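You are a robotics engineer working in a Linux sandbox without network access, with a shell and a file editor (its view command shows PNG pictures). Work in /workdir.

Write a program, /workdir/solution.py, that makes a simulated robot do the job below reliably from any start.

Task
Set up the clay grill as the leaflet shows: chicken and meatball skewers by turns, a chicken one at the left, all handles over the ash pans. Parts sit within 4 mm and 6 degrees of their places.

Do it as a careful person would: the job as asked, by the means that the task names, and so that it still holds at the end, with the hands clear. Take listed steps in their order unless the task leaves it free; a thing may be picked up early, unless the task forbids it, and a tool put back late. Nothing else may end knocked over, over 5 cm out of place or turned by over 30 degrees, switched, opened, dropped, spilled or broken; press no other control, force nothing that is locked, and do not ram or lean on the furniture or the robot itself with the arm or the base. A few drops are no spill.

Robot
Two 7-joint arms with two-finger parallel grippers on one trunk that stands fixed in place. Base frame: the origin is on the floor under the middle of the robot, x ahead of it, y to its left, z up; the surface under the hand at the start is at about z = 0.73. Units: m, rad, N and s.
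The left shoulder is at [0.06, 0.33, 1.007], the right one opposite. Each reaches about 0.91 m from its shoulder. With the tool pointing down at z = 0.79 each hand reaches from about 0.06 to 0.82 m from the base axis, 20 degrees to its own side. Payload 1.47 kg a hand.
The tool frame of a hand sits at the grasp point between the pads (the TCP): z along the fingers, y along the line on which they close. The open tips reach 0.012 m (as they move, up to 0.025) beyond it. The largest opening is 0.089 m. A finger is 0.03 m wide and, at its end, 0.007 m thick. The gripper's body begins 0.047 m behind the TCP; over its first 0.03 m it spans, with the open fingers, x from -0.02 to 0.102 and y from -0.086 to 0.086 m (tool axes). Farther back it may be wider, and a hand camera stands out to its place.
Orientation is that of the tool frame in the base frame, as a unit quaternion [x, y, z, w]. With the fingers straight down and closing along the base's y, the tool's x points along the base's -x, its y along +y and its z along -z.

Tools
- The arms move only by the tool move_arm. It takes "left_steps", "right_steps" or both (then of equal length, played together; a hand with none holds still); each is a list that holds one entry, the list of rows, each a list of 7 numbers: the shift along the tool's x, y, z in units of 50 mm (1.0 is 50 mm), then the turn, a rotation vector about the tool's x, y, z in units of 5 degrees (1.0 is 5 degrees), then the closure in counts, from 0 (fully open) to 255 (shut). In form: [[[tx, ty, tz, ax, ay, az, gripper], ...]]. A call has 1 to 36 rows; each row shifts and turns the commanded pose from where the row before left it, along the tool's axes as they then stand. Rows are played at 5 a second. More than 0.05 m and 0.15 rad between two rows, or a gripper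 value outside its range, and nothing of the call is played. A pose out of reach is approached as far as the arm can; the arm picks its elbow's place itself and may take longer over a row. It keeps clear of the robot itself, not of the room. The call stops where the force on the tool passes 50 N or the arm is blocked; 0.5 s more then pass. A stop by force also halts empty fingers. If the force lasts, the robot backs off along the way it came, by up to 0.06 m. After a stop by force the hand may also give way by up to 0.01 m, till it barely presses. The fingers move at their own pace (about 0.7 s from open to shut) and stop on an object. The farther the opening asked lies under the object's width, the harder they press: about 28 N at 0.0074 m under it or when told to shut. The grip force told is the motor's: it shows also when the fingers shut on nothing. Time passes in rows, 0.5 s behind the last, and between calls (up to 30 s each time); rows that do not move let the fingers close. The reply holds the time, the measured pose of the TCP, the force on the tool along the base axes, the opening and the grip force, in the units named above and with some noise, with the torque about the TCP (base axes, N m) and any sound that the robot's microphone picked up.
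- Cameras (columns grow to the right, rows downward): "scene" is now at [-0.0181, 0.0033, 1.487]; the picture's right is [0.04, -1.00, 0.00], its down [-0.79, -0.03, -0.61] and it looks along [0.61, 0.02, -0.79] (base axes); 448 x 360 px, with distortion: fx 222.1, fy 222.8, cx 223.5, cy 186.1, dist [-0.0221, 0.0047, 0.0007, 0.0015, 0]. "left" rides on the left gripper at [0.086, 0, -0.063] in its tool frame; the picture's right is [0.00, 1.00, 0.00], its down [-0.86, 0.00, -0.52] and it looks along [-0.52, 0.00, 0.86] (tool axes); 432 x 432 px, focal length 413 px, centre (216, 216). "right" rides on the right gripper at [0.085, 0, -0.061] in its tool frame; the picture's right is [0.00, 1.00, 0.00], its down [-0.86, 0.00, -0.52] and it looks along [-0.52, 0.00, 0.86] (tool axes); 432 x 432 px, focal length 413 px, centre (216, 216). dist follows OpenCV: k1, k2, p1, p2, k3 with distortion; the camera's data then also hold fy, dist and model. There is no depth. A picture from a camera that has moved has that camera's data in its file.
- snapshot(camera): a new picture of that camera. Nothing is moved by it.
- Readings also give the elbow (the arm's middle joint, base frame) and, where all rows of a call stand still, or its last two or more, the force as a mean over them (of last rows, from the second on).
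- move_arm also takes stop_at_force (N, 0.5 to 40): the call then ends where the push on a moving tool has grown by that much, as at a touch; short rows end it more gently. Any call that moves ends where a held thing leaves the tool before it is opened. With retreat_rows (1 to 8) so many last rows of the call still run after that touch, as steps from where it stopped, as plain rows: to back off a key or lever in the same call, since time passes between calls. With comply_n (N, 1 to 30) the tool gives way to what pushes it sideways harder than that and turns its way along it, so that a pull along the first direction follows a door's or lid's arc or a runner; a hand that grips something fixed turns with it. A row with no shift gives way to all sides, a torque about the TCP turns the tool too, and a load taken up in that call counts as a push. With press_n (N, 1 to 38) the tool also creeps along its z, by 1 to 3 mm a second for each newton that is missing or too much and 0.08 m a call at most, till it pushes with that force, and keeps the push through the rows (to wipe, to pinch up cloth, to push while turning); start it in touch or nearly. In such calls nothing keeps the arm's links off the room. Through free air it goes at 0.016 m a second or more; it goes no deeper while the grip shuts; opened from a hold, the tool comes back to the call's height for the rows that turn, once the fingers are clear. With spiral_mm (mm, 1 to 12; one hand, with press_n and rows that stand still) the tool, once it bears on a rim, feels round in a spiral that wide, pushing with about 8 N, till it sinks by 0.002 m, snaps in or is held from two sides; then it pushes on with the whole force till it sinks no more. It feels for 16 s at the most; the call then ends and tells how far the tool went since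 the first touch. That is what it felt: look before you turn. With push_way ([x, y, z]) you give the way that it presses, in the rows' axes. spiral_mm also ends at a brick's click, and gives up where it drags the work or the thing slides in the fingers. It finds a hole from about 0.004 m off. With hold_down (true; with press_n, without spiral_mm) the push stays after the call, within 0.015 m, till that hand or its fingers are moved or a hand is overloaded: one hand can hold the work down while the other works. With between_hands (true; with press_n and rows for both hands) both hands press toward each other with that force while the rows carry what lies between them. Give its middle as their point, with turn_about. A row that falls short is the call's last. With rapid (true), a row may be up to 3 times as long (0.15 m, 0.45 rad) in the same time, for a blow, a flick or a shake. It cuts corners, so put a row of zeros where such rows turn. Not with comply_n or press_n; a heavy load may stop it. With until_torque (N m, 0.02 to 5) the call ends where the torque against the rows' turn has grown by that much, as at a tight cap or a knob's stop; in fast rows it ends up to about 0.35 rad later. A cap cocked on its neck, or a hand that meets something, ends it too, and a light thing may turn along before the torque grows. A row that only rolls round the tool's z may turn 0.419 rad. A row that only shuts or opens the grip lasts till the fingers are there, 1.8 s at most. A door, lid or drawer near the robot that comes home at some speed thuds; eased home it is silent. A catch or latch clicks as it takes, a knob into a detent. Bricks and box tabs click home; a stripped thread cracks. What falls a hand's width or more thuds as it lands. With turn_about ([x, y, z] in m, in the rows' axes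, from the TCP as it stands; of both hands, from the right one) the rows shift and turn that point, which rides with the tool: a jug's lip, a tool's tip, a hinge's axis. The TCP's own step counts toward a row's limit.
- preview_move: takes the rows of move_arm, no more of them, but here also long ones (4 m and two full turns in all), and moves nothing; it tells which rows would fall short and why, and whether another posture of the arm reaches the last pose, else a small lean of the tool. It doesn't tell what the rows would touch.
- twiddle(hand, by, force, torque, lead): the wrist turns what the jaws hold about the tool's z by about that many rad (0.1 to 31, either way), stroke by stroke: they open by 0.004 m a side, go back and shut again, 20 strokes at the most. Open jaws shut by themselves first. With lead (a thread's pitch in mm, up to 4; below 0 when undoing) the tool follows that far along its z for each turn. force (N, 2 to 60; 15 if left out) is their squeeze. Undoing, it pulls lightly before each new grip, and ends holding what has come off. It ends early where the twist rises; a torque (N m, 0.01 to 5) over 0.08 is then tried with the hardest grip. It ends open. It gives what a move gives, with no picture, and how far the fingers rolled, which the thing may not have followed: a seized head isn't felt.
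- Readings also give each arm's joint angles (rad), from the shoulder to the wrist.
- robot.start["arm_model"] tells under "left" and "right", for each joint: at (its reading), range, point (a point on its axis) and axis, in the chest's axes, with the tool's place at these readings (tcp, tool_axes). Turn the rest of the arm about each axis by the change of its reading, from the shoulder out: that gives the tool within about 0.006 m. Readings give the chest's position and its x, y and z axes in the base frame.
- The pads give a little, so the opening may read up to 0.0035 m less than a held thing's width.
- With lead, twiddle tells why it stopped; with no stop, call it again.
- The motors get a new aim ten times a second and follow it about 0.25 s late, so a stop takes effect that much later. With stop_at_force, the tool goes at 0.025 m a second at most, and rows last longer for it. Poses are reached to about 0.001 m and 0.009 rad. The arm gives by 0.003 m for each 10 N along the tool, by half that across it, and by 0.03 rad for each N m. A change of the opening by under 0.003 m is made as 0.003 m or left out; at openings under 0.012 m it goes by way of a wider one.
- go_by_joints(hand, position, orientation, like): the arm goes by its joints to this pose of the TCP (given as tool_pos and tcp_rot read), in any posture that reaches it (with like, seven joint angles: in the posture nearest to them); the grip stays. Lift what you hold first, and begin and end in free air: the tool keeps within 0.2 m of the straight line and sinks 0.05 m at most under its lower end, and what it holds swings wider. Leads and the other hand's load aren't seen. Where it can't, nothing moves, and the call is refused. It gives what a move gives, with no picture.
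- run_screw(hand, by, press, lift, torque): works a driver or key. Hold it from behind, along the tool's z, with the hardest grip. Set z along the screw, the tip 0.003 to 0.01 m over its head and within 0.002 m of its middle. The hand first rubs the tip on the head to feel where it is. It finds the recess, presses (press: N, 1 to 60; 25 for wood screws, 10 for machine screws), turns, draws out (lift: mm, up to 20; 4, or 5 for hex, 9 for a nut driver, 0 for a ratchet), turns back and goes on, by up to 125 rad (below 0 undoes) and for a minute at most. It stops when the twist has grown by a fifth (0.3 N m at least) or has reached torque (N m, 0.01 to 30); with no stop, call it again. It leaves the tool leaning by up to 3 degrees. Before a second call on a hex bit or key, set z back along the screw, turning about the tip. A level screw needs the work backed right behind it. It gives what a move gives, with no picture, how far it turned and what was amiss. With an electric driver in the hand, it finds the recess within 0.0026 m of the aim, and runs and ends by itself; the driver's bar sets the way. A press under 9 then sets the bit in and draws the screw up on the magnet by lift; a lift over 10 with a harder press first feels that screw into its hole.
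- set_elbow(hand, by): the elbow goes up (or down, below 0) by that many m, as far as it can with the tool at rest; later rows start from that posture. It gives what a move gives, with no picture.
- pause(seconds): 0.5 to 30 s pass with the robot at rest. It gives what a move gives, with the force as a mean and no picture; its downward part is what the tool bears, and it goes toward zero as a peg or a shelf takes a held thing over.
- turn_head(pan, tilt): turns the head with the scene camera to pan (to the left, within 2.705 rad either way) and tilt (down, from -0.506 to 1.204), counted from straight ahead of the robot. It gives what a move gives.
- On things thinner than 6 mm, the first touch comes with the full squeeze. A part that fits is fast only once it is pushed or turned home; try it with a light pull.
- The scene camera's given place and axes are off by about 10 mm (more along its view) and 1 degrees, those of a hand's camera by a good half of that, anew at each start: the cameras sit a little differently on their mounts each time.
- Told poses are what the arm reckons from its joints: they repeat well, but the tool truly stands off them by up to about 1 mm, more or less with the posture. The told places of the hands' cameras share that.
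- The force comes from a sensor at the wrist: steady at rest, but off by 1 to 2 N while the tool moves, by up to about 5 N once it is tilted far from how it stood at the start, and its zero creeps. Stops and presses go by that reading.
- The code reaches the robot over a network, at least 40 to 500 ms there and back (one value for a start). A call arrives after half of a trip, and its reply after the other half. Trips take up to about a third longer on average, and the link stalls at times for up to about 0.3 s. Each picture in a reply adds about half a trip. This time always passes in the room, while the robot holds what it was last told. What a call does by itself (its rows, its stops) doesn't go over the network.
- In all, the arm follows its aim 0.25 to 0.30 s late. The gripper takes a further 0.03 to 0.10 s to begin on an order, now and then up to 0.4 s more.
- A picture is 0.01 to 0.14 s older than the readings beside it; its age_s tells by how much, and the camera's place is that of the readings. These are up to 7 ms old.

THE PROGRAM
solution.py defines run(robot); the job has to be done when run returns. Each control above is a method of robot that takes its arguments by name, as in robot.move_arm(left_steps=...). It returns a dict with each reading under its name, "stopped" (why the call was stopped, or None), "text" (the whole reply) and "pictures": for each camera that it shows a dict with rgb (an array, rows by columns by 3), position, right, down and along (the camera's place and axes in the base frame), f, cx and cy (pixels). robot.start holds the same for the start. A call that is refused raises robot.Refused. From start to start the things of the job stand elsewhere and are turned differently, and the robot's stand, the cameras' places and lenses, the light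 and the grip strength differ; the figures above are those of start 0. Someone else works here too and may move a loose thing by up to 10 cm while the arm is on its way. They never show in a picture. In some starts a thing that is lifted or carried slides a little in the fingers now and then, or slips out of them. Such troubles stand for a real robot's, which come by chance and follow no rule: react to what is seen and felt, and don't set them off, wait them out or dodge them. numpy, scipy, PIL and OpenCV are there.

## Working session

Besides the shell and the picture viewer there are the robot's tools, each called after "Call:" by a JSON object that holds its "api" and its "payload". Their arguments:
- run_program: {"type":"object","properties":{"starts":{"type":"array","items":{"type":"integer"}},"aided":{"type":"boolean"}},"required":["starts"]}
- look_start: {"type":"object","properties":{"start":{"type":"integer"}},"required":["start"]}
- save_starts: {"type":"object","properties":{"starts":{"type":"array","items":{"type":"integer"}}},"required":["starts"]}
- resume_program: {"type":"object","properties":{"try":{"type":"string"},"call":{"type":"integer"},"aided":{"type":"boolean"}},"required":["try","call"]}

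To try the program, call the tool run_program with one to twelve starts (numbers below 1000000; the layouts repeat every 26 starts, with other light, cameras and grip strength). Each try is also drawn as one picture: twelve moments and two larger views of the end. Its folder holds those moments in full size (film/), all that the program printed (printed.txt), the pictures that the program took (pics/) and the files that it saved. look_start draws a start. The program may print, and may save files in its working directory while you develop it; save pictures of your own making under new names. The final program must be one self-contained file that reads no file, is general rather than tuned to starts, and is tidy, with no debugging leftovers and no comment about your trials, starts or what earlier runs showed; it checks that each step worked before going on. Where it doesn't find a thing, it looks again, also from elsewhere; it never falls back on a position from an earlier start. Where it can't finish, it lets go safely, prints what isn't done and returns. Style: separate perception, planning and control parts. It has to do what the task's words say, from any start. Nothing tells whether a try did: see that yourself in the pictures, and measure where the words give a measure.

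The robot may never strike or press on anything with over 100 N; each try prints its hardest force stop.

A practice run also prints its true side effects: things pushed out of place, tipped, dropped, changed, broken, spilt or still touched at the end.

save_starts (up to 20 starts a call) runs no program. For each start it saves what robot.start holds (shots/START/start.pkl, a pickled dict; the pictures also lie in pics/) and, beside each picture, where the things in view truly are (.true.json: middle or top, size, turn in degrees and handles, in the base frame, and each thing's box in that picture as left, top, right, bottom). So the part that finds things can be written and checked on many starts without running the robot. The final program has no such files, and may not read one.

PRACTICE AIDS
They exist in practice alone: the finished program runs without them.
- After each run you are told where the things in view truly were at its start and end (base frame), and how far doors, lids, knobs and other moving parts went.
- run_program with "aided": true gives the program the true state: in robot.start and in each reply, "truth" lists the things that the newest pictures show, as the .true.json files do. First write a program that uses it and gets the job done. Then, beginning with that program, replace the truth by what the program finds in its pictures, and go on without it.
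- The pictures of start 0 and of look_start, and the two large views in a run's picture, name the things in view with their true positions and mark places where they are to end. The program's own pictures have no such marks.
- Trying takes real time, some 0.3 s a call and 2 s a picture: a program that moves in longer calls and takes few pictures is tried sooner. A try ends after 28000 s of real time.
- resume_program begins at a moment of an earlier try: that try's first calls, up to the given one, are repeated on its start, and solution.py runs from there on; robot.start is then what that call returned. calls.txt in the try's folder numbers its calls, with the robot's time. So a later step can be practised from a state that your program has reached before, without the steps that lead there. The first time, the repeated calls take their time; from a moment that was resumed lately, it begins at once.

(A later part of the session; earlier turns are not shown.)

```bash
cd /workdir && sed -n '/INSTALL/,$p' runs/009_start0/log.txt | cut -c1-210
```

```text
[ 56   90.9] INSTALL left ash pan wall 149
[ 56   90.9]   plan 0.0s [525.45 523.72 730.     0.     0.   -20.66] ('left', 'direct', 'cost 1.0 w 16 open 32', array([500.87, 532.98, 760.75,  -5.29, -14.04, -20.66]), array([525.86, 137.  , 796.84,  -0.6 , -
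[ 57  102.8]     mv l n=14  p=[568.5 510.1 865. ] F=[-0.6, 0.0, -0.1] M=[-0.02, -0.09, 0.0] w=59.9/0.1  left joints allow a turn about the tool's z of: [2.967, -4.189]
[ 59  103.9]   view 17 l [568.2  509.8  865.1   -5.06 -14.07 -20.65] aimerr [ 0.27 -0.98  0.27] J [-0.75  0.26  0.38  2.12  0.15  0.59 -0.87]
[ 59  103.9]   fit ash pan v17 match=0.89/504 step=[ 0.39 -0.29  0.    0.    0.    0.08] at=[525.69 523.24 730.     0.     0.   -20.58]
[ 59  103.9]   plan 0.0s [525.69 523.24 730.     0.     0.   -20.58] ('left', 'direct', 'cost 1.0 w 16 open 32', array([501.1 , 532.48, 760.75,  -5.27, -14.04, -20.58]), array([525.86, 137.  , 796.84,  -0.6 , -
[ 59  103.9]   PICK [501.1  532.48 760.75  -5.27 -14.04 -20.58]
[ 60  106.0]     mv l n=5  p=[501.2 531.6 800.8] F=[-0.6, 0.2, 0.0] M=[-0.03, -0.07, -0.01] w=32.1/0.0  left joints allow a turn about the tool's z of: [2.967, -4.363]
[ 61  108.2]     mv l n=8 {'stop_at_force': 5} p=[501.2 532.3 765.4] F=[-0.7, 0.2, -0.5] M=[-0.05, -0.1, 0.0] w=32.1/0.1  left joints allow a turn about the tool's z of: [2.967, -4.712]
[ 61  108.2]       felt: off goal [ 0.1  -0.18  0.65] [ 0.04 -0.08 -0.1 ]
[ 62  109.6]     mv l n=3 {'stop_at_force': 5} p=[500.9 532.  760.2] F=[-0.5, 0.2, 0.0] M=[-0.04, -0.07, -0.01] w=32.1/0.0  left joints allow a turn about the tool's z of: [2.967, -4.712]
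[ 62  109.6]       felt: off goal [-0.09 -0.66  0.1 ] [ 0.04 -0.08 -0.1 ]
[ 63  110.8]     mv l n=1  p=[501.  532.1 760.3] F=[-0.5, 0.1, 0.2] M=[0.0, -0.07, 0.01] w=15.9/27.3  left joints allow a turn about the tool's z of: [2.967, -4.712]
[ 64  112.7]     mv l n=6  p=[500.7 532.3 801.6] F=[-0.8, 0.6, -1.3] M=[-0.07, -0.03, -0.02] w=15.9/28.1  left joints allow a turn about the tool's z of: [2.967, -4.363]
[ 64  112.7]   PUT [552.1  135.95 766.09   0.     0.    -2.29]
[ 65  118.8]     mv l n=26  p=[380.6 142.3 798. ] F=[-0.6, -0.2, -1.3] M=[0.02, 0.0, 0.0] w=15.9/27.5  left joints allow a turn about the tool's z of: [3.84, -3.316]
[ 67  120.0]   view 18 l [380.8  142.3  798.3   -0.58 -15.03  -2.38] aimerr [-0.17 -0.5   1.46] J [-0.77 -0.36  1.53  2.75  0.74  0.28  0.05]
[ 67  120.0]   fit ash pan v18 match=0.69/259 step=[-0.63 -0.08  0.7   0.07  1.39  0.02] at=[407.03 141.34 767.28   0.09  -1.44  -2.38]
[ 68  121.7]     mv l n=3  p=[396.3 142.3 798.6] F=[0.1, 0.1, -1.0] M=[-0.02, 0.12, 0.0] w=15.9/27.6  left joints allow a turn about the tool's z of: [3.84, -3.316]
[ 69  122.7]     mv l n=2  p=[396.4 141.9 798.7] F=[-0.3, 0.1, -0.9] M=[-0.02, 0.06, -0.01] w=15.9/28.1  left joints allow a turn about the tool's z of: [3.84, -3.316]
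[ 70  123.8]     mv l n=2  p=[397.2 141.8 797.4] F=[-0.5, 0.2, -0.9] M=[-0.02, 0.03, -0.02] w=15.9/28.6  left joints allow a turn about the tool's z of: [3.84, -3.316]
[ 71  124.9]     mv l n=2  p=[396.9 141.9 797.9] F=[-0.4, 0.2, -0.9] M=[-0.03, 0.05, -0.02] w=15.9/27.5  left joints allow a turn about the tool's z of: [3.84, -3.316]
[ 71  124.9]       trimmed: off goal [ 0.14 -0.21  0.14] [-0.11 -0.06 -0.04]
[ 72  132.0]     mv l n=32 {'stop_at_force': 6} p=[521.4 136.9 798. ] F=[-0.5, 0.1, -1.2] M=[-0.03, 0.03, -0.03] w=15.9/28.0  left joints allow a turn about the tool's z of: [3.491, -3.491]
[ 72  132.0]       felt: off goal [-1.26 -0.17  0.24] [ 0.01  0.05 -0.03]
[ 73  133.6]     mv l n=5 {'stop_at_force': 4} p=[525.7 137.2 798. ] F=[-0.4, 0.0, -1.4] M=[-0.02, 0.02, -0.01] w=15.9/28.3  left joints allow a turn about the tool's z of: [3.491, -3.491]
[ 73  133.6]       felt: off goal [-1.66  0.32  0.24] [ 0.01  0.05 -0.03]
[ 74  134.7]     mv l n=1  p=[526.  137.2 798.1] F=[-0.5, 0.3, -0.1] M=[-0.06, -0.07, -0.01] w=24.3/0.1  left joints allow a turn about the tool's z of: [3.491, -3.491]
[ 75  136.6]     mv l n=6  p=[464.1 139.6 798.4] F=[-0.6, 0.2, -0.2] M=[-0.04, -0.07, -0.02] w=24.3/0.0  left joints allow a turn about the tool's z of: [3.665, -3.491]
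[ 76  139.1]     mv l n=9  p=[ 496.2   72.6 1042. ] F=[-0.3, 0.6, 0.0] M=[-0.08, -0.02, -0.09] w=88.8/0.1  left joints allow a turn about the tool's z of: [4.363, -3.316]
[ 78  140.2]   view 19 l [ 496.     72.7  1041.5    -1.57  -47.85   -2.24] aimerr [-0.67 -1.39  0.39] J [-0.61 -0.76  1.19  2.44  0.62  0.34  0.18]
[ 78  140.2]   fit grill v19 match=0.85/1053 step=[ 0.37 -0.01  0.    0.    0.   -0.  ] at=[624.73  65.98 729.69   0.     0.    -2.3 ]
[ 78  140.2]   fit ash pan v19 match=0.77/342 step=[ 0.01 -0.8   2.47 -0.29 -4.18 -0.78] at=[553.51 135.7  764.91  -0.37  -4.18  -3.08]
[ 78  140.2]   CHECK ash pan 0.77 [ 0.01 -0.8   2.47 -0.29 -4.18 -0.78]
[ 78  140.2] INSTALL right ash pan wall 244
[ 78  140.2]   plan 0.0s [ 518.68 -418.09  730.      0.      0.     -5.02] ('right', 'direct', 'cost 0.9 w 16 open 32', array([ 492.52, -415.8 ,  760.75,   -1.31,  -14.94,   -5.02]), array([520.87,   3.09, 796.
[ 79  143.5]     mv l n=11  p=[ 379.1  419.  1041.2] F=[0.0, -0.1, -0.7] M=[0.01, 0.0, 0.0] w=88.8/0.1  left joints allow a turn about the tool's z of: [4.189, -4.712]
[ 80  145.3]     go_by_joints 
[ 82  150.2]     mv r n=15  p=[ 501.1   71.7 1026.4] F=[-0.2, -0.9, 0.8] M=[0.09, 0.05, 0.1] w=88.8/0.1  right joints allow a turn about the tool's z of: [1.396, -4.538]
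[ 84  151.4]   view 20 r [ 501.3    71.2  1026.3    -1.87  -48.     -2.56] aimerr [0.62 0.35 0.03] J [ 0.78  0.11  0.14  1.97 -1.03  0.81  1.62]
[ 84  151.4]   fit grill v20 match=0.89/906 step=[ 0.3  -0.49  0.    0.    0.    0.19] at=[625.01  65.48 729.69   0.     0.    -2.11]
[ 85  155.4]     mv r n=15  p=[ 558.2 -421.4  850.1] F=[-0.4, 0.0, -0.1] M=[0.0, -0.05, 0.01] w=59.9/0.0  right joints allow a turn about the tool's z of: [3.84, -2.793]
[ 87  156.6]   view 21 r [ 558.   -421.1   850.2    -0.91  -14.95   -4.97] aimerr [ 0.4   0.49 -0.23] J [ 0.4   0.18 -0.58  2.31  0.29  0.43 -0.32]
[ 87  156.6]   fit ash pan v21 match=0.92/499 step=[0.06 0.36 0.   0.   0.   0.61] at=[ 518.73 -418.27  730.      0.      0.     -4.41]
[ 87  156.6]   plan 0.0s [ 518.73 -418.27  730.      0.      0.     -4.41] ('right', 'direct', 'cost 0.9 w 16 open 32', array([ 492.54, -416.25,  760.75,   -1.15,  -14.96,   -4.41]), array([521.36,   2.25, 796.
[ 87  156.6]   PICK [ 492.54 -416.25  760.75   -1.15  -14.96   -4.41]
[ 88  158.4]     mv r n=4  p=[ 492.1 -415.7  800.8] F=[0.0, -0.4, 0.2] M=[0.07, 0.03, 0.02] w=32.1/0.0  right joints allow a turn about the tool's z of: [4.014, -2.793]
[ 89  160.7]     mv r n=8 {'stop_at_force': 5} p=[ 492.4 -416.   765.2] F=[-0.1, -0.2, 0.0] M=[0.02, -0.01, 0.01] w=32.1/0.1  right joints allow a turn about the tool's z of: [4.189, -3.84]
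[ 89  160.7]       felt: off goal [-0.14  0.25  0.45] [0.23 0.04 0.05]
[ 90  161.9]     mv r n=3 {'stop_at_force': 5} p=[ 492.6 -416.3  760.3] F=[-0.1, -0.3, -0.2] M=[0.05, -0.03, 0.02] w=32.1/0.1  right joints allow a turn about the tool's z of: [4.189, -3.84]
[ 90  161.9]       felt: off goal [-0.08  0.21  0.  ] [0.23 0.04 0.05]
[ 91  163.2]     mv r n=1  p=[ 492.9 -416.2  760.2] F=[-0.2, -0.4, 0.2] M=[0.06, -0.05, 0.01] w=15.9/27.9  right joints allow a turn about the tool's z of: [4.189, -3.84]
[ 92  165.1]     mv r n=6  p=[ 492.  -416.4  800.5] F=[-0.1, -0.1, -1.5] M=[0.0, 0.06, 0.01] w=15.9/27.7  right joints allow a turn about the tool's z of: [4.014, -2.793]
[ 92  165.1]   PUT [547.6    1.28 766.09   0.     0.    -2.11]
[ 93  171.4]     mv r n=27  p=[375.8   8.1 796.9] F=[-0.1, -0.1, -0.9] M=[0.02, 0.08, 0.01] w=15.9/27.7  right joints allow a turn about the tool's z of: [1.745, -4.887]
[ 95  172.5]   view 22 r [375.9    8.   796.8   -0.54 -15.09  -2.19] aimerr [-0.55  0.43 -0.04] J [ 0.73  0.21  0.12  2.39 -0.56  0.44  1.38]
[ 95  172.5]   fit ash pan v22 match=0.72/276 step=[-0.64 -0.02  0.06  0.04  0.39 -0.08] at=[401.72   7.09 766.02   0.05  -0.49  -2.1 ]
[ 96  174.1]     mv r n=3  p=[392.    7.5 796.9] F=[-0.3, -0.4, -1.4] M=[0.06, 0.04, 0.01] w=15.9/28.0  right joints allow a turn about the tool's z of: [2.793, -4.712]
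[ 97  175.2]     mv r n=2  p=[391.6   7.3 797.6] F=[-0.3, -0.2, -1.1] M=[0.02, 0.04, 0.0] w=15.9/27.5  right joints allow a turn about the tool's z of: [2.793, -4.712]
[ 98  176.2]     mv r n=2  p=[391.9   6.7 797.2] F=[-0.4, -0.5, -1.2] M=[0.06, 0.03, 0.02] w=15.9/28.1  right joints allow a turn about the tool's z of: [2.793, -4.712]
[ 99  177.3]     mv r n=2  p=[393.    6.5 796.7] F=[-0.6, -0.1, -1.0] M=[0.01, 0.0, 0.0] w=15.9/28.2  right joints allow a turn about the tool's z of: [2.793, -4.712]
[100  178.4]     mv r n=2  p=[391.9   7.4 797.3] F=[-0.1, -0.1, -0.7] M=[0.02, 0.09, 0.0] w=15.9/28.4  right joints allow a turn about the tool's z of: [2.793, -4.712]
[100  178.4]       trimmed: off goal [-0.24  0.41  0.22] [-0.11 -0.22 -0.48]
[101  185.5]     mv r n=32 {'stop_at_force': 6} p=[517.    2.  797.2] F=[-1.1, 2.5, -1.2] M=[0.13, 0.09, 0.06] w=15.9/27.6  right joints allow a turn about the tool's z of: [2.967, -4.538]
[101  185.5]       felt: off goal [-1.05 -0.36  0.12] [-0.12 -0.22 -0.37]
[102  187.2]     mv r n=5 {'stop_at_force': 4} p=[520.7   1.9 796.9] F=[-2.3, 0.5, -1.6] M=[0.03, 0.04, 0.06] w=15.9/27.3  right joints allow a turn about the tool's z of: [2.967, -4.538]
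[102  187.2]       felt: off goal [-2.05 -0.28 -0.18] [-0.24 -0.22 -0.38]
[103  188.3]     mv r n=1  p=[522.1   2.  797.1] F=[0.0, -0.2, -0.5] M=[0.03, -0.02, 0.01] w=24.3/0.1  right joints allow a turn about the tool's z of: [2.967, -4.538]
[104  190.2]     mv r n=6  p=[460.4   3.9 797. ] F=[0.2, -0.5, 0.0] M=[0.07, 0.02, 0.03] w=24.3/0.0  right joints allow a turn about the tool's z of: [2.967, -4.538]
[105  192.5]     mv r n=8  p=[ 500.6   70.  1027.2] F=[-0.8, -0.8, 0.3] M=[0.08, -0.04, 0.11] w=88.8/0.0  right joints allow a turn about the tool's z of: [1.396, -4.538]
[107  193.7]   view 23 r [ 500.7    69.7  1026.7    -2.04  -47.92   -2.47] aimerr [-0.24 -0.24  0.43] J [ 0.87  0.1   0.05  1.98 -1.02  0.8   1.61]
[107  193.7]   fit grill v23 match=0.86/912 step=[ 0.04 -0.05  0.    0.    0.    0.  ] at=[625.06  65.42 729.69   0.     0.    -2.1 ]
[107  193.7]   fit ash pan v23 match=0.69/346 step=[-0.21  0.74  2.81 -0.17 -1.13  0.29] at=[547.7    1.66 767.91  -0.19  -1.13  -1.81]
[107  193.7]   CHECK ash pan 0.69 [-0.21  0.74  2.81 -0.17 -1.13  0.29]
[107  193.7] INSTALL right fire grate wall 350
[107  193.7]   plan 0.1s [ 786.2  -373.36  730.      0.      0.     12.67] ('right', 'direct', 'cost 0.1 w 45 open 61', array([ 784.49, -373.74,  764.25,    2.19,   -9.76,   12.67]), array([620.85,  -1.47, 823.
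[108  198.0]     mv r n=16  p=[ 772.4 -377.9  827.8] F=[0.1, -0.4, -0.2] M=[0.05, 0.01, 0.01] w=60.8/0.2  right joints allow a turn about the tool's z of: [3.665, -3.142]
[110  199.2]   view 24 r [ 772.3  -377.8   827.7     2.37   -9.76   12.34] aimerr [0. 0. 0.] J [-0.12  0.88  0.07  1.18  0.    0.91 -0.3 ]
[110  199.2]   fit fire grate v24 match=0.84/914 step=[-0.63  1.01  0.    0.    0.    0.03] at=[ 785.36 -372.52  730.      0.      0.     12.7 ]
[110  199.2]   plan 0.0s [ 785.36 -372.52  730.      0.      0.     12.7 ] ('right', 'direct', 'cost 0.1 w 45 open 61', array([ 783.65, -372.9 ,  764.25,    2.2 ,   -9.76,   12.7 ]), array([620.85,  -1.47, 823.
[110  199.2]   PICK [ 783.65 -372.9   764.25    2.2    -9.76   12.7 ]
[111  200.9]     mv r n=3  p=[ 785.  -372.2  804.6] F=[-0.2, 0.1, -0.3] M=[-0.01, -0.03, 0.0] w=60.8/0.0  right joints allow a turn about the tool's z of: [3.665, -2.967]
[112  203.2]     mv r n=8 {'stop_at_force': 5} p=[ 784.1 -372.6  768.6] F=[-0.4, -0.1, -0.1] M=[0.0, -0.05, 0.01] w=60.8/0.1  right joints allow a turn about the tool's z of: [3.665, -2.967]
[112  203.2]       felt: off goal [0.45 0.3  0.35] [ 0.07 -0.04 -0.25]
[113  204.5]     mv r n=3 {'stop_at_force': 5} p=[ 783.2 -373.7  763.9] F=[-0.2, -0.2, -0.1] M=[0.02, -0.03, 0.01] w=60.8/0.1  right joints allow a turn about the tool's z of: [3.665, -3.142]
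[113  204.5]       felt: off goal [-0.   -0.5  -0.01] [ 0.07 -0.04 -0.25]
[114  206.1]     mv r n=1  p=[ 783.7 -373.   764.4] F=[-0.9, 0.6, -0.2] M=[-0.12, -0.23, 0.03] w=44.8/27.2  right joints allow a turn about the tool's z of: [3.665, -3.142]
[115  208.0]     mv r n=6  p=[ 783.9 -372.9  803.8] F=[-0.5, 0.0, -4.5] M=[-0.01, -0.05, -0.01] w=44.8/27.8  right joints allow a turn about the tool's z of: [3.665, -2.967]
[115  208.0]   PUT [622.6   -1.53 789.69   0.     0.    -2.1 ]
[116  213.6]     mv r n=23  p=[623.3  -1.2 893.5] F=[-0.4, -0.1, -4.2] M=[0.01, -0.05, 0.0] w=44.8/27.9  right joints allow a turn about the tool's z of: [2.793, -4.014]
[118  214.8]   view 25 r [623.3   -1.1  893.8   -0.32  -9.78  -2.08] aimerr [ 2.45  0.37 -0.14] J [ 0.52  0.58  0.05  1.49 -0.15  0.94  0.68]
[118  214.8]   fit fire grate v25 match=0.82/661 step=[-0.05 -0.07 -0.02 -0.21  0.12 -0.19] at=[624.92  -1.15 859.55  -0.2    0.09  -1.92]
[119  216.4]     mv r n=3  p=[623.5  -1.3 881.7] F=[-0.3, 0.0, -4.2] M=[0.01, -0.03, 0.02] w=44.8/27.5  right joints allow a turn about the tool's z of: [2.967, -4.014]
[120  217.5]     mv r n=2  p=[619.9  -1.8 882.3] F=[-0.2, -0.3, -4.5] M=[0.03, -0.02, 0.01] w=44.8/27.3  right joints allow a turn about the tool's z of: [2.967, -4.014]
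[121  218.6]     mv r n=2  p=[621.4  -0.9 882.2] F=[-0.3, 0.1, -4.4] M=[0.0, -0.05, 0.0] w=44.8/27.6  right joints allow a turn about the tool's z of: [2.967, -4.014]
[122  219.6]     mv r n=2  p=[620.5  -1.5 881.9] F=[-0.1, 0.0, -3.9] M=[0.0, 0.0, 0.0] w=44.8/27.9  right joints allow a turn about the tool's z of: [2.967, -4.014]
[123  220.7]     mv r n=2  p=[620.6  -2.6 881.6] F=[-0.3, -0.2, -4.4] M=[0.02, -0.03, 0.02] w=44.8/27.2  right joints allow a turn about the tool's z of: [2.967, -4.014]
[123  220.7]       trimmed: off goal [-0.33 -1.01 -0.33] [0.16 0.12 0.33]
[124  222.1]     mv r n=14 {'stop_at_force': 6} p=[621.5  -1.9 878.3] F=[-1.1, -0.9, -1.7] M=[0.14, -0.13, 0.01] w=44.8/27.8 stopped in row 4 (right hand): the force on the tool changed by as much as was asked;
[124  222.1]       felt: off goal [ 0.57 -0.31 50.37] [ 0.17 -0.22  0.22]
[125  223.4]     mv r n=13 {'stop_at_force': 6} p=[621.3  -2.6 876.9] F=[-0.8, -0.5, -3.6] M=[0.01, -0.08, -0.01] w=44.8/28.0 stopped in row 3 (right hand): the force on the tool changed by as much as was asked
[125  223.4]       felt: off goal [ 0.37 -1.01 48.97] [0.18 0.12 0.11]
[126  224.7]     mv r n=13 {'stop_at_force': 6} p=[622.2  -1.9 876.5] F=[0.2, 0.4, -1.9] M=[0.04, -0.09, 0.01] w=44.8/28.1 stopped in row 3 (right hand): the force on the tool changed by as much as was asked; t
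[126  224.7]       felt: off goal [ 1.27 -0.31 48.57] [ 0.19 -0.22 -0.01]
[127  225.8]     mv r n=1  p=[621.1  -1.8 876.7] F=[-0.3, -0.2, 0.1] M=[0.02, -0.04, 0.01] w=52.9/0.0  right joints allow a turn about the tool's z of: [2.967, -4.014]
[128  227.7]     mv r n=6  p=[621.4  -1.8 939. ] F=[-0.1, -0.1, 0.2] M=[0.02, -0.01, 0.01] w=52.9/0.1  right joints allow a turn about the tool's z of: [2.618, -4.014]
[129  229.9]     mv r n=8  p=[ 500.    68.8 1026.8] F=[-0.3, -0.5, 0.2] M=[0.05, -0.01, 0.07] w=88.8/0.1  right joints allow a turn about the tool's z of: [1.396, -4.538]
[131  231.1]   view 26 r [ 500.3    68.7  1026.7    -1.41  -47.56   -1.86] aimerr [-0.68 -1.18  0.43] J [ 0.92  0.09 -0.01  1.99 -1.01  0.78  1.59]
[131  231.1]   fit grill v26 match=0.83/839 step=[ 0.04  0.09 -0.    0.    0.    0.02] at=[625.1   65.51 729.69   0.     0.    -2.08]
[131  231.1]   fit fire grate v26 match=0.88/873 step=[ 0.16  0.71  2.11  0.09 -0.14 -0.03] at=[622.88  -0.72 791.8    0.08  -0.14  -2.11]
[131  231.1]   CHECK fire grate 0.88 [ 0.16  0.71  2.11  0.09 -0.14 -0.03]
[131  231.1] INSTALL left fire grate wall 437
[131  231.1]   plan 0.1s [763.09 502.18 730.     0.     0.    -6.41] ('left', 'direct', 'cost 0.1 w 45 open 61', array([761.34, 502.38, 764.25,  -1.12,  -9.94,  -6.41]), array([625.78, 132.53, 823.94,  -0.36,  
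[132  235.3]     mv r n=15  p=[ 381.1 -421.6 1039.9] F=[-0.3, -0.1, -0.2] M=[0.01, -0.05, 0.0] w=88.8/0.0  right joints allow a turn about the tool's z of: [3.316, -4.189]
[133  236.8]     go_by_joints 
[135  240.9]     mv l n=11  p=[ 496.9   73.3 1040.8] F=[-0.7, 0.6, -0.2] M=[-0.08, -0.07, -0.09] w=88.8/0.0  left joints allow a turn about the tool's z of: [4.363, -3.316]
[137  242.0]   view 27 l [ 496.9    73.4  1040.9    -1.74  -47.75   -2.32] aimerr [-0.48  0.28 -0.21] J [-0.15 -0.4   0.7   2.45 -0.55  0.32  1.03]
[137  242.0]   fit grill v27 match=0.88/791 step=[-0.57  0.54 -0.    0.    0.   -0.22] at=[624.55  66.07 729.69   0.     0.    -2.3 ]
[138  246.2]     mv l n=15  p=[759.9 506.4 841.8] F=[0.0, -0.4, -0.5] M=[0.06, -0.01, 0.01] w=60.8/0.0  left joints allow a turn about the tool's z of: [2.967, -3.665]
[140  247.4]   view 28 l [759.9  505.9  842.2   -0.86 -10.07  -6.59] aimerr [0.1  0.47 0.63] J [-0.33  0.91  0.11  1.1  -0.03  0.97 -0.37]
[140  247.4]   fit fire grate v28 match=0.82/906 step=[-0.91 -0.34  0.    0.    0.   -0.06] at=[762.14 501.95 730.     0.     0.    -6.47]
[140  247.4]   plan 0.1s [762.14 501.95 730.     0.     0.    -6.47] ('left', 'direct', 'cost 0.1 w 45 open 61', array([760.4 , 502.15, 764.25,  -1.13,  -9.94,  -6.47]), array([625.49, 133.08, 823.94,  -0.4 ,  
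[140  247.4]   PICK [760.4  502.15 764.25  -1.13  -9.94  -6.47]
[141  249.1]     mv l n=3  p=[760.3 503.1 804.8] F=[-0.1, -0.5, -0.3] M=[0.07, -0.02, 0.01] w=60.8/0.0  left joints allow a turn about the tool's z of: [2.967, -3.665]
[142  251.3]     mv l n=8 {'stop_at_force': 5} p=[760.5 502.4 768.4] F=[-0.1, 0.0, -0.4] M=[0.01, -0.02, 0.0] w=60.8/0.0  left joints allow a turn about the tool's z of: [2.967, -3.84]
[142  251.3]       felt: off goal [0.1  0.25 0.15] [ 0.12 -0.13 -0.2 ]
[143  252.6]     mv l n=3 {'stop_at_force': 5} p=[760.4 502.5 764.1] F=[-0.5, -0.4, -0.5] M=[0.06, -0.09, 0.01] w=60.8/0.0  left joints allow a turn about the tool's z of: [2.967, -3.84]
[143  252.6]       felt: off goal [ 0.1   0.61 -0.01] [ 0.12 -0.13 -0.2 ]
[144  254.2]     mv l n=1  p=[760.5 502.3 764.2] F=[-0.5, -0.3, -0.4] M=[0.11, -0.25, -0.03] w=44.8/28.4  left joints allow a turn about the tool's z of: [2.967, -3.84]
[145  256.1]     mv l n=6  p=[760.4 502.3 804.4] F=[-0.3, -0.3, -4.7] M=[0.04, -0.04, 0.0] w=44.8/27.9  left joints allow a turn about the tool's z of: [2.967, -3.665]
[145  256.1]   PUT [627.24 133.01 789.69   0.     0.    -2.3 ]
[146  261.4]     mv l n=22  p=[625.1 133.7 894. ] F=[0.3, 0.0, -4.6] M=[-0.01, 0.03, 0.0] w=44.8/27.8  left joints allow a turn about the tool's z of: [4.014, -2.793]
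[148  262.6]   view 29 l [625.2  133.4  894.3   -0.11  -9.93  -2.25] aimerr [-0.29  0.32  0.36] J [ 0.21  0.39  0.16  1.8  -0.16  0.8   0.41]
[148  262.6]   fit fire grate v29 match=0.76/614 step=[-0.51 -0.03 -0.03 -0.2  -0.61 -0.04] at=[626.21 133.49 859.99   0.09   0.68  -2.22]
[149  264.1]     mv l n=3  p=[625.1 133.5 881.9] F=[-0.5, -0.2, -4.3] M=[0.04, -0.06, 0.01] w=44.8/28.1  left joints allow a turn about the tool's z of: [4.014, -3.316]
[150  265.2]     mv l n=2  p=[626.4 132.2 881.5] F=[-0.3, -0.6, -4.6] M=[0.09, -0.04, 0.02] w=44.8/27.8  left joints allow a turn about the tool's z of: [4.014, -3.316]
[151  266.3]     mv l n=2  p=[625.3 134.3 882.4] F=[-0.1, 0.0, -4.3] M=[0.0, -0.01, 0.0] w=44.8/28.0  left joints allow a turn about the tool's z of: [4.014, -2.793]
[152  267.4]     mv l n=2  p=[626.4 132.8 881.5] F=[-0.1, 0.1, -4.3] M=[-0.02, -0.01, -0.01] w=44.8/28.0  left joints allow a turn about the tool's z of: [4.014, -3.316]
[153  268.5]     mv l n=2  p=[625.5 132.8 882.8] F=[-0.5, -0.5, -4.7] M=[0.07, -0.07, 0.01] w=44.8/27.9  left joints allow a turn about the tool's z of: [4.014, -3.316]
[153  268.5]       trimmed: off goal [-0.33 -0.19  0.82] [-0.34 -0.06 -0.01]
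[154  272.0]     mv l n=14 {'stop_at_force': 6} p=[626.  132.  828.2] F=[-0.3, 0.2, -4.5] M=[-0.02, -0.04, -0.01] w=44.8/28.0  left joints allow a turn about the tool's z of: [4.014, -3.316]
[154  272.0]       felt: off goal [ 0.17 -0.99  0.22] [-0.34 -0.06 -0.01]
[155  273.7]     mv l n=5 {'stop_at_force': 4} p=[625.5 132.2 824.6] F=[0.2, -0.3, -2.8] M=[0.12, 0.01, -0.03] w=44.8/27.7  left joints allow a turn about the tool's z of: [4.014, -3.316]
[155  273.7]       felt: off goal [-0.33 -0.79  1.32] [-0.1  -0.06 -0.1 ]
[156  274.8]     mv l n=1  p=[625.6 132.3 823.9] F=[-0.1, -0.1, -0.4] M=[0.02, -0.02, 0.0] w=52.9/0.0  left joints allow a turn about the tool's z of: [4.014, -3.316]
[157  276.7]     mv l n=6  p=[625.9 133.  886.2] F=[-0.1, -0.2, -0.2] M=[0.02, -0.01, 0.0] w=52.9/0.0  left joints allow a turn about the tool's z of: [4.014, -2.793]
[158  279.0]     mv l n=8  p=[ 495.9   75.4 1041.9] F=[-0.1, 0.9, -0.1] M=[-0.1, -0.01, -0.12] w=88.8/0.2  left joints allow a turn about the tool's z of: [4.363, -3.316]
[160  280.1]   view 30 l [ 496.2    75.   1042.2    -2.14  -47.88   -2.31] aimerr [-0.66  0.84  1.09] J [ 0.31 -0.31  0.28  2.42 -0.87  0.42  1.26]
[160  280.1]   fit grill v30 match=0.84/799 step=[ 0.12 -0.12 -0.    0.    0.   -0.  ] at=[624.67  65.94 729.69   0.     0.    -2.3 ]
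[160  280.1]   fit fire grate v30 match=0.91/859 step=[ 0.86 -0.73  0.59  0.38  0.06  0.13] at=[628.18 132.19 790.28   0.38   0.06  -2.17]
[160  280.1]   CHECK fire grate 0.91 [ 0.86 -0.73  0.59  0.38  0.06  0.13]
[161  283.5]     mv l n=11  p=[ 380.2  420.5 1039.1] F=[-0.1, -0.3, -0.3] M=[0.03, -0.03, -0.01] w=88.8/0.0  left joints allow a turn about the tool's z of: [4.189, -4.712]
```

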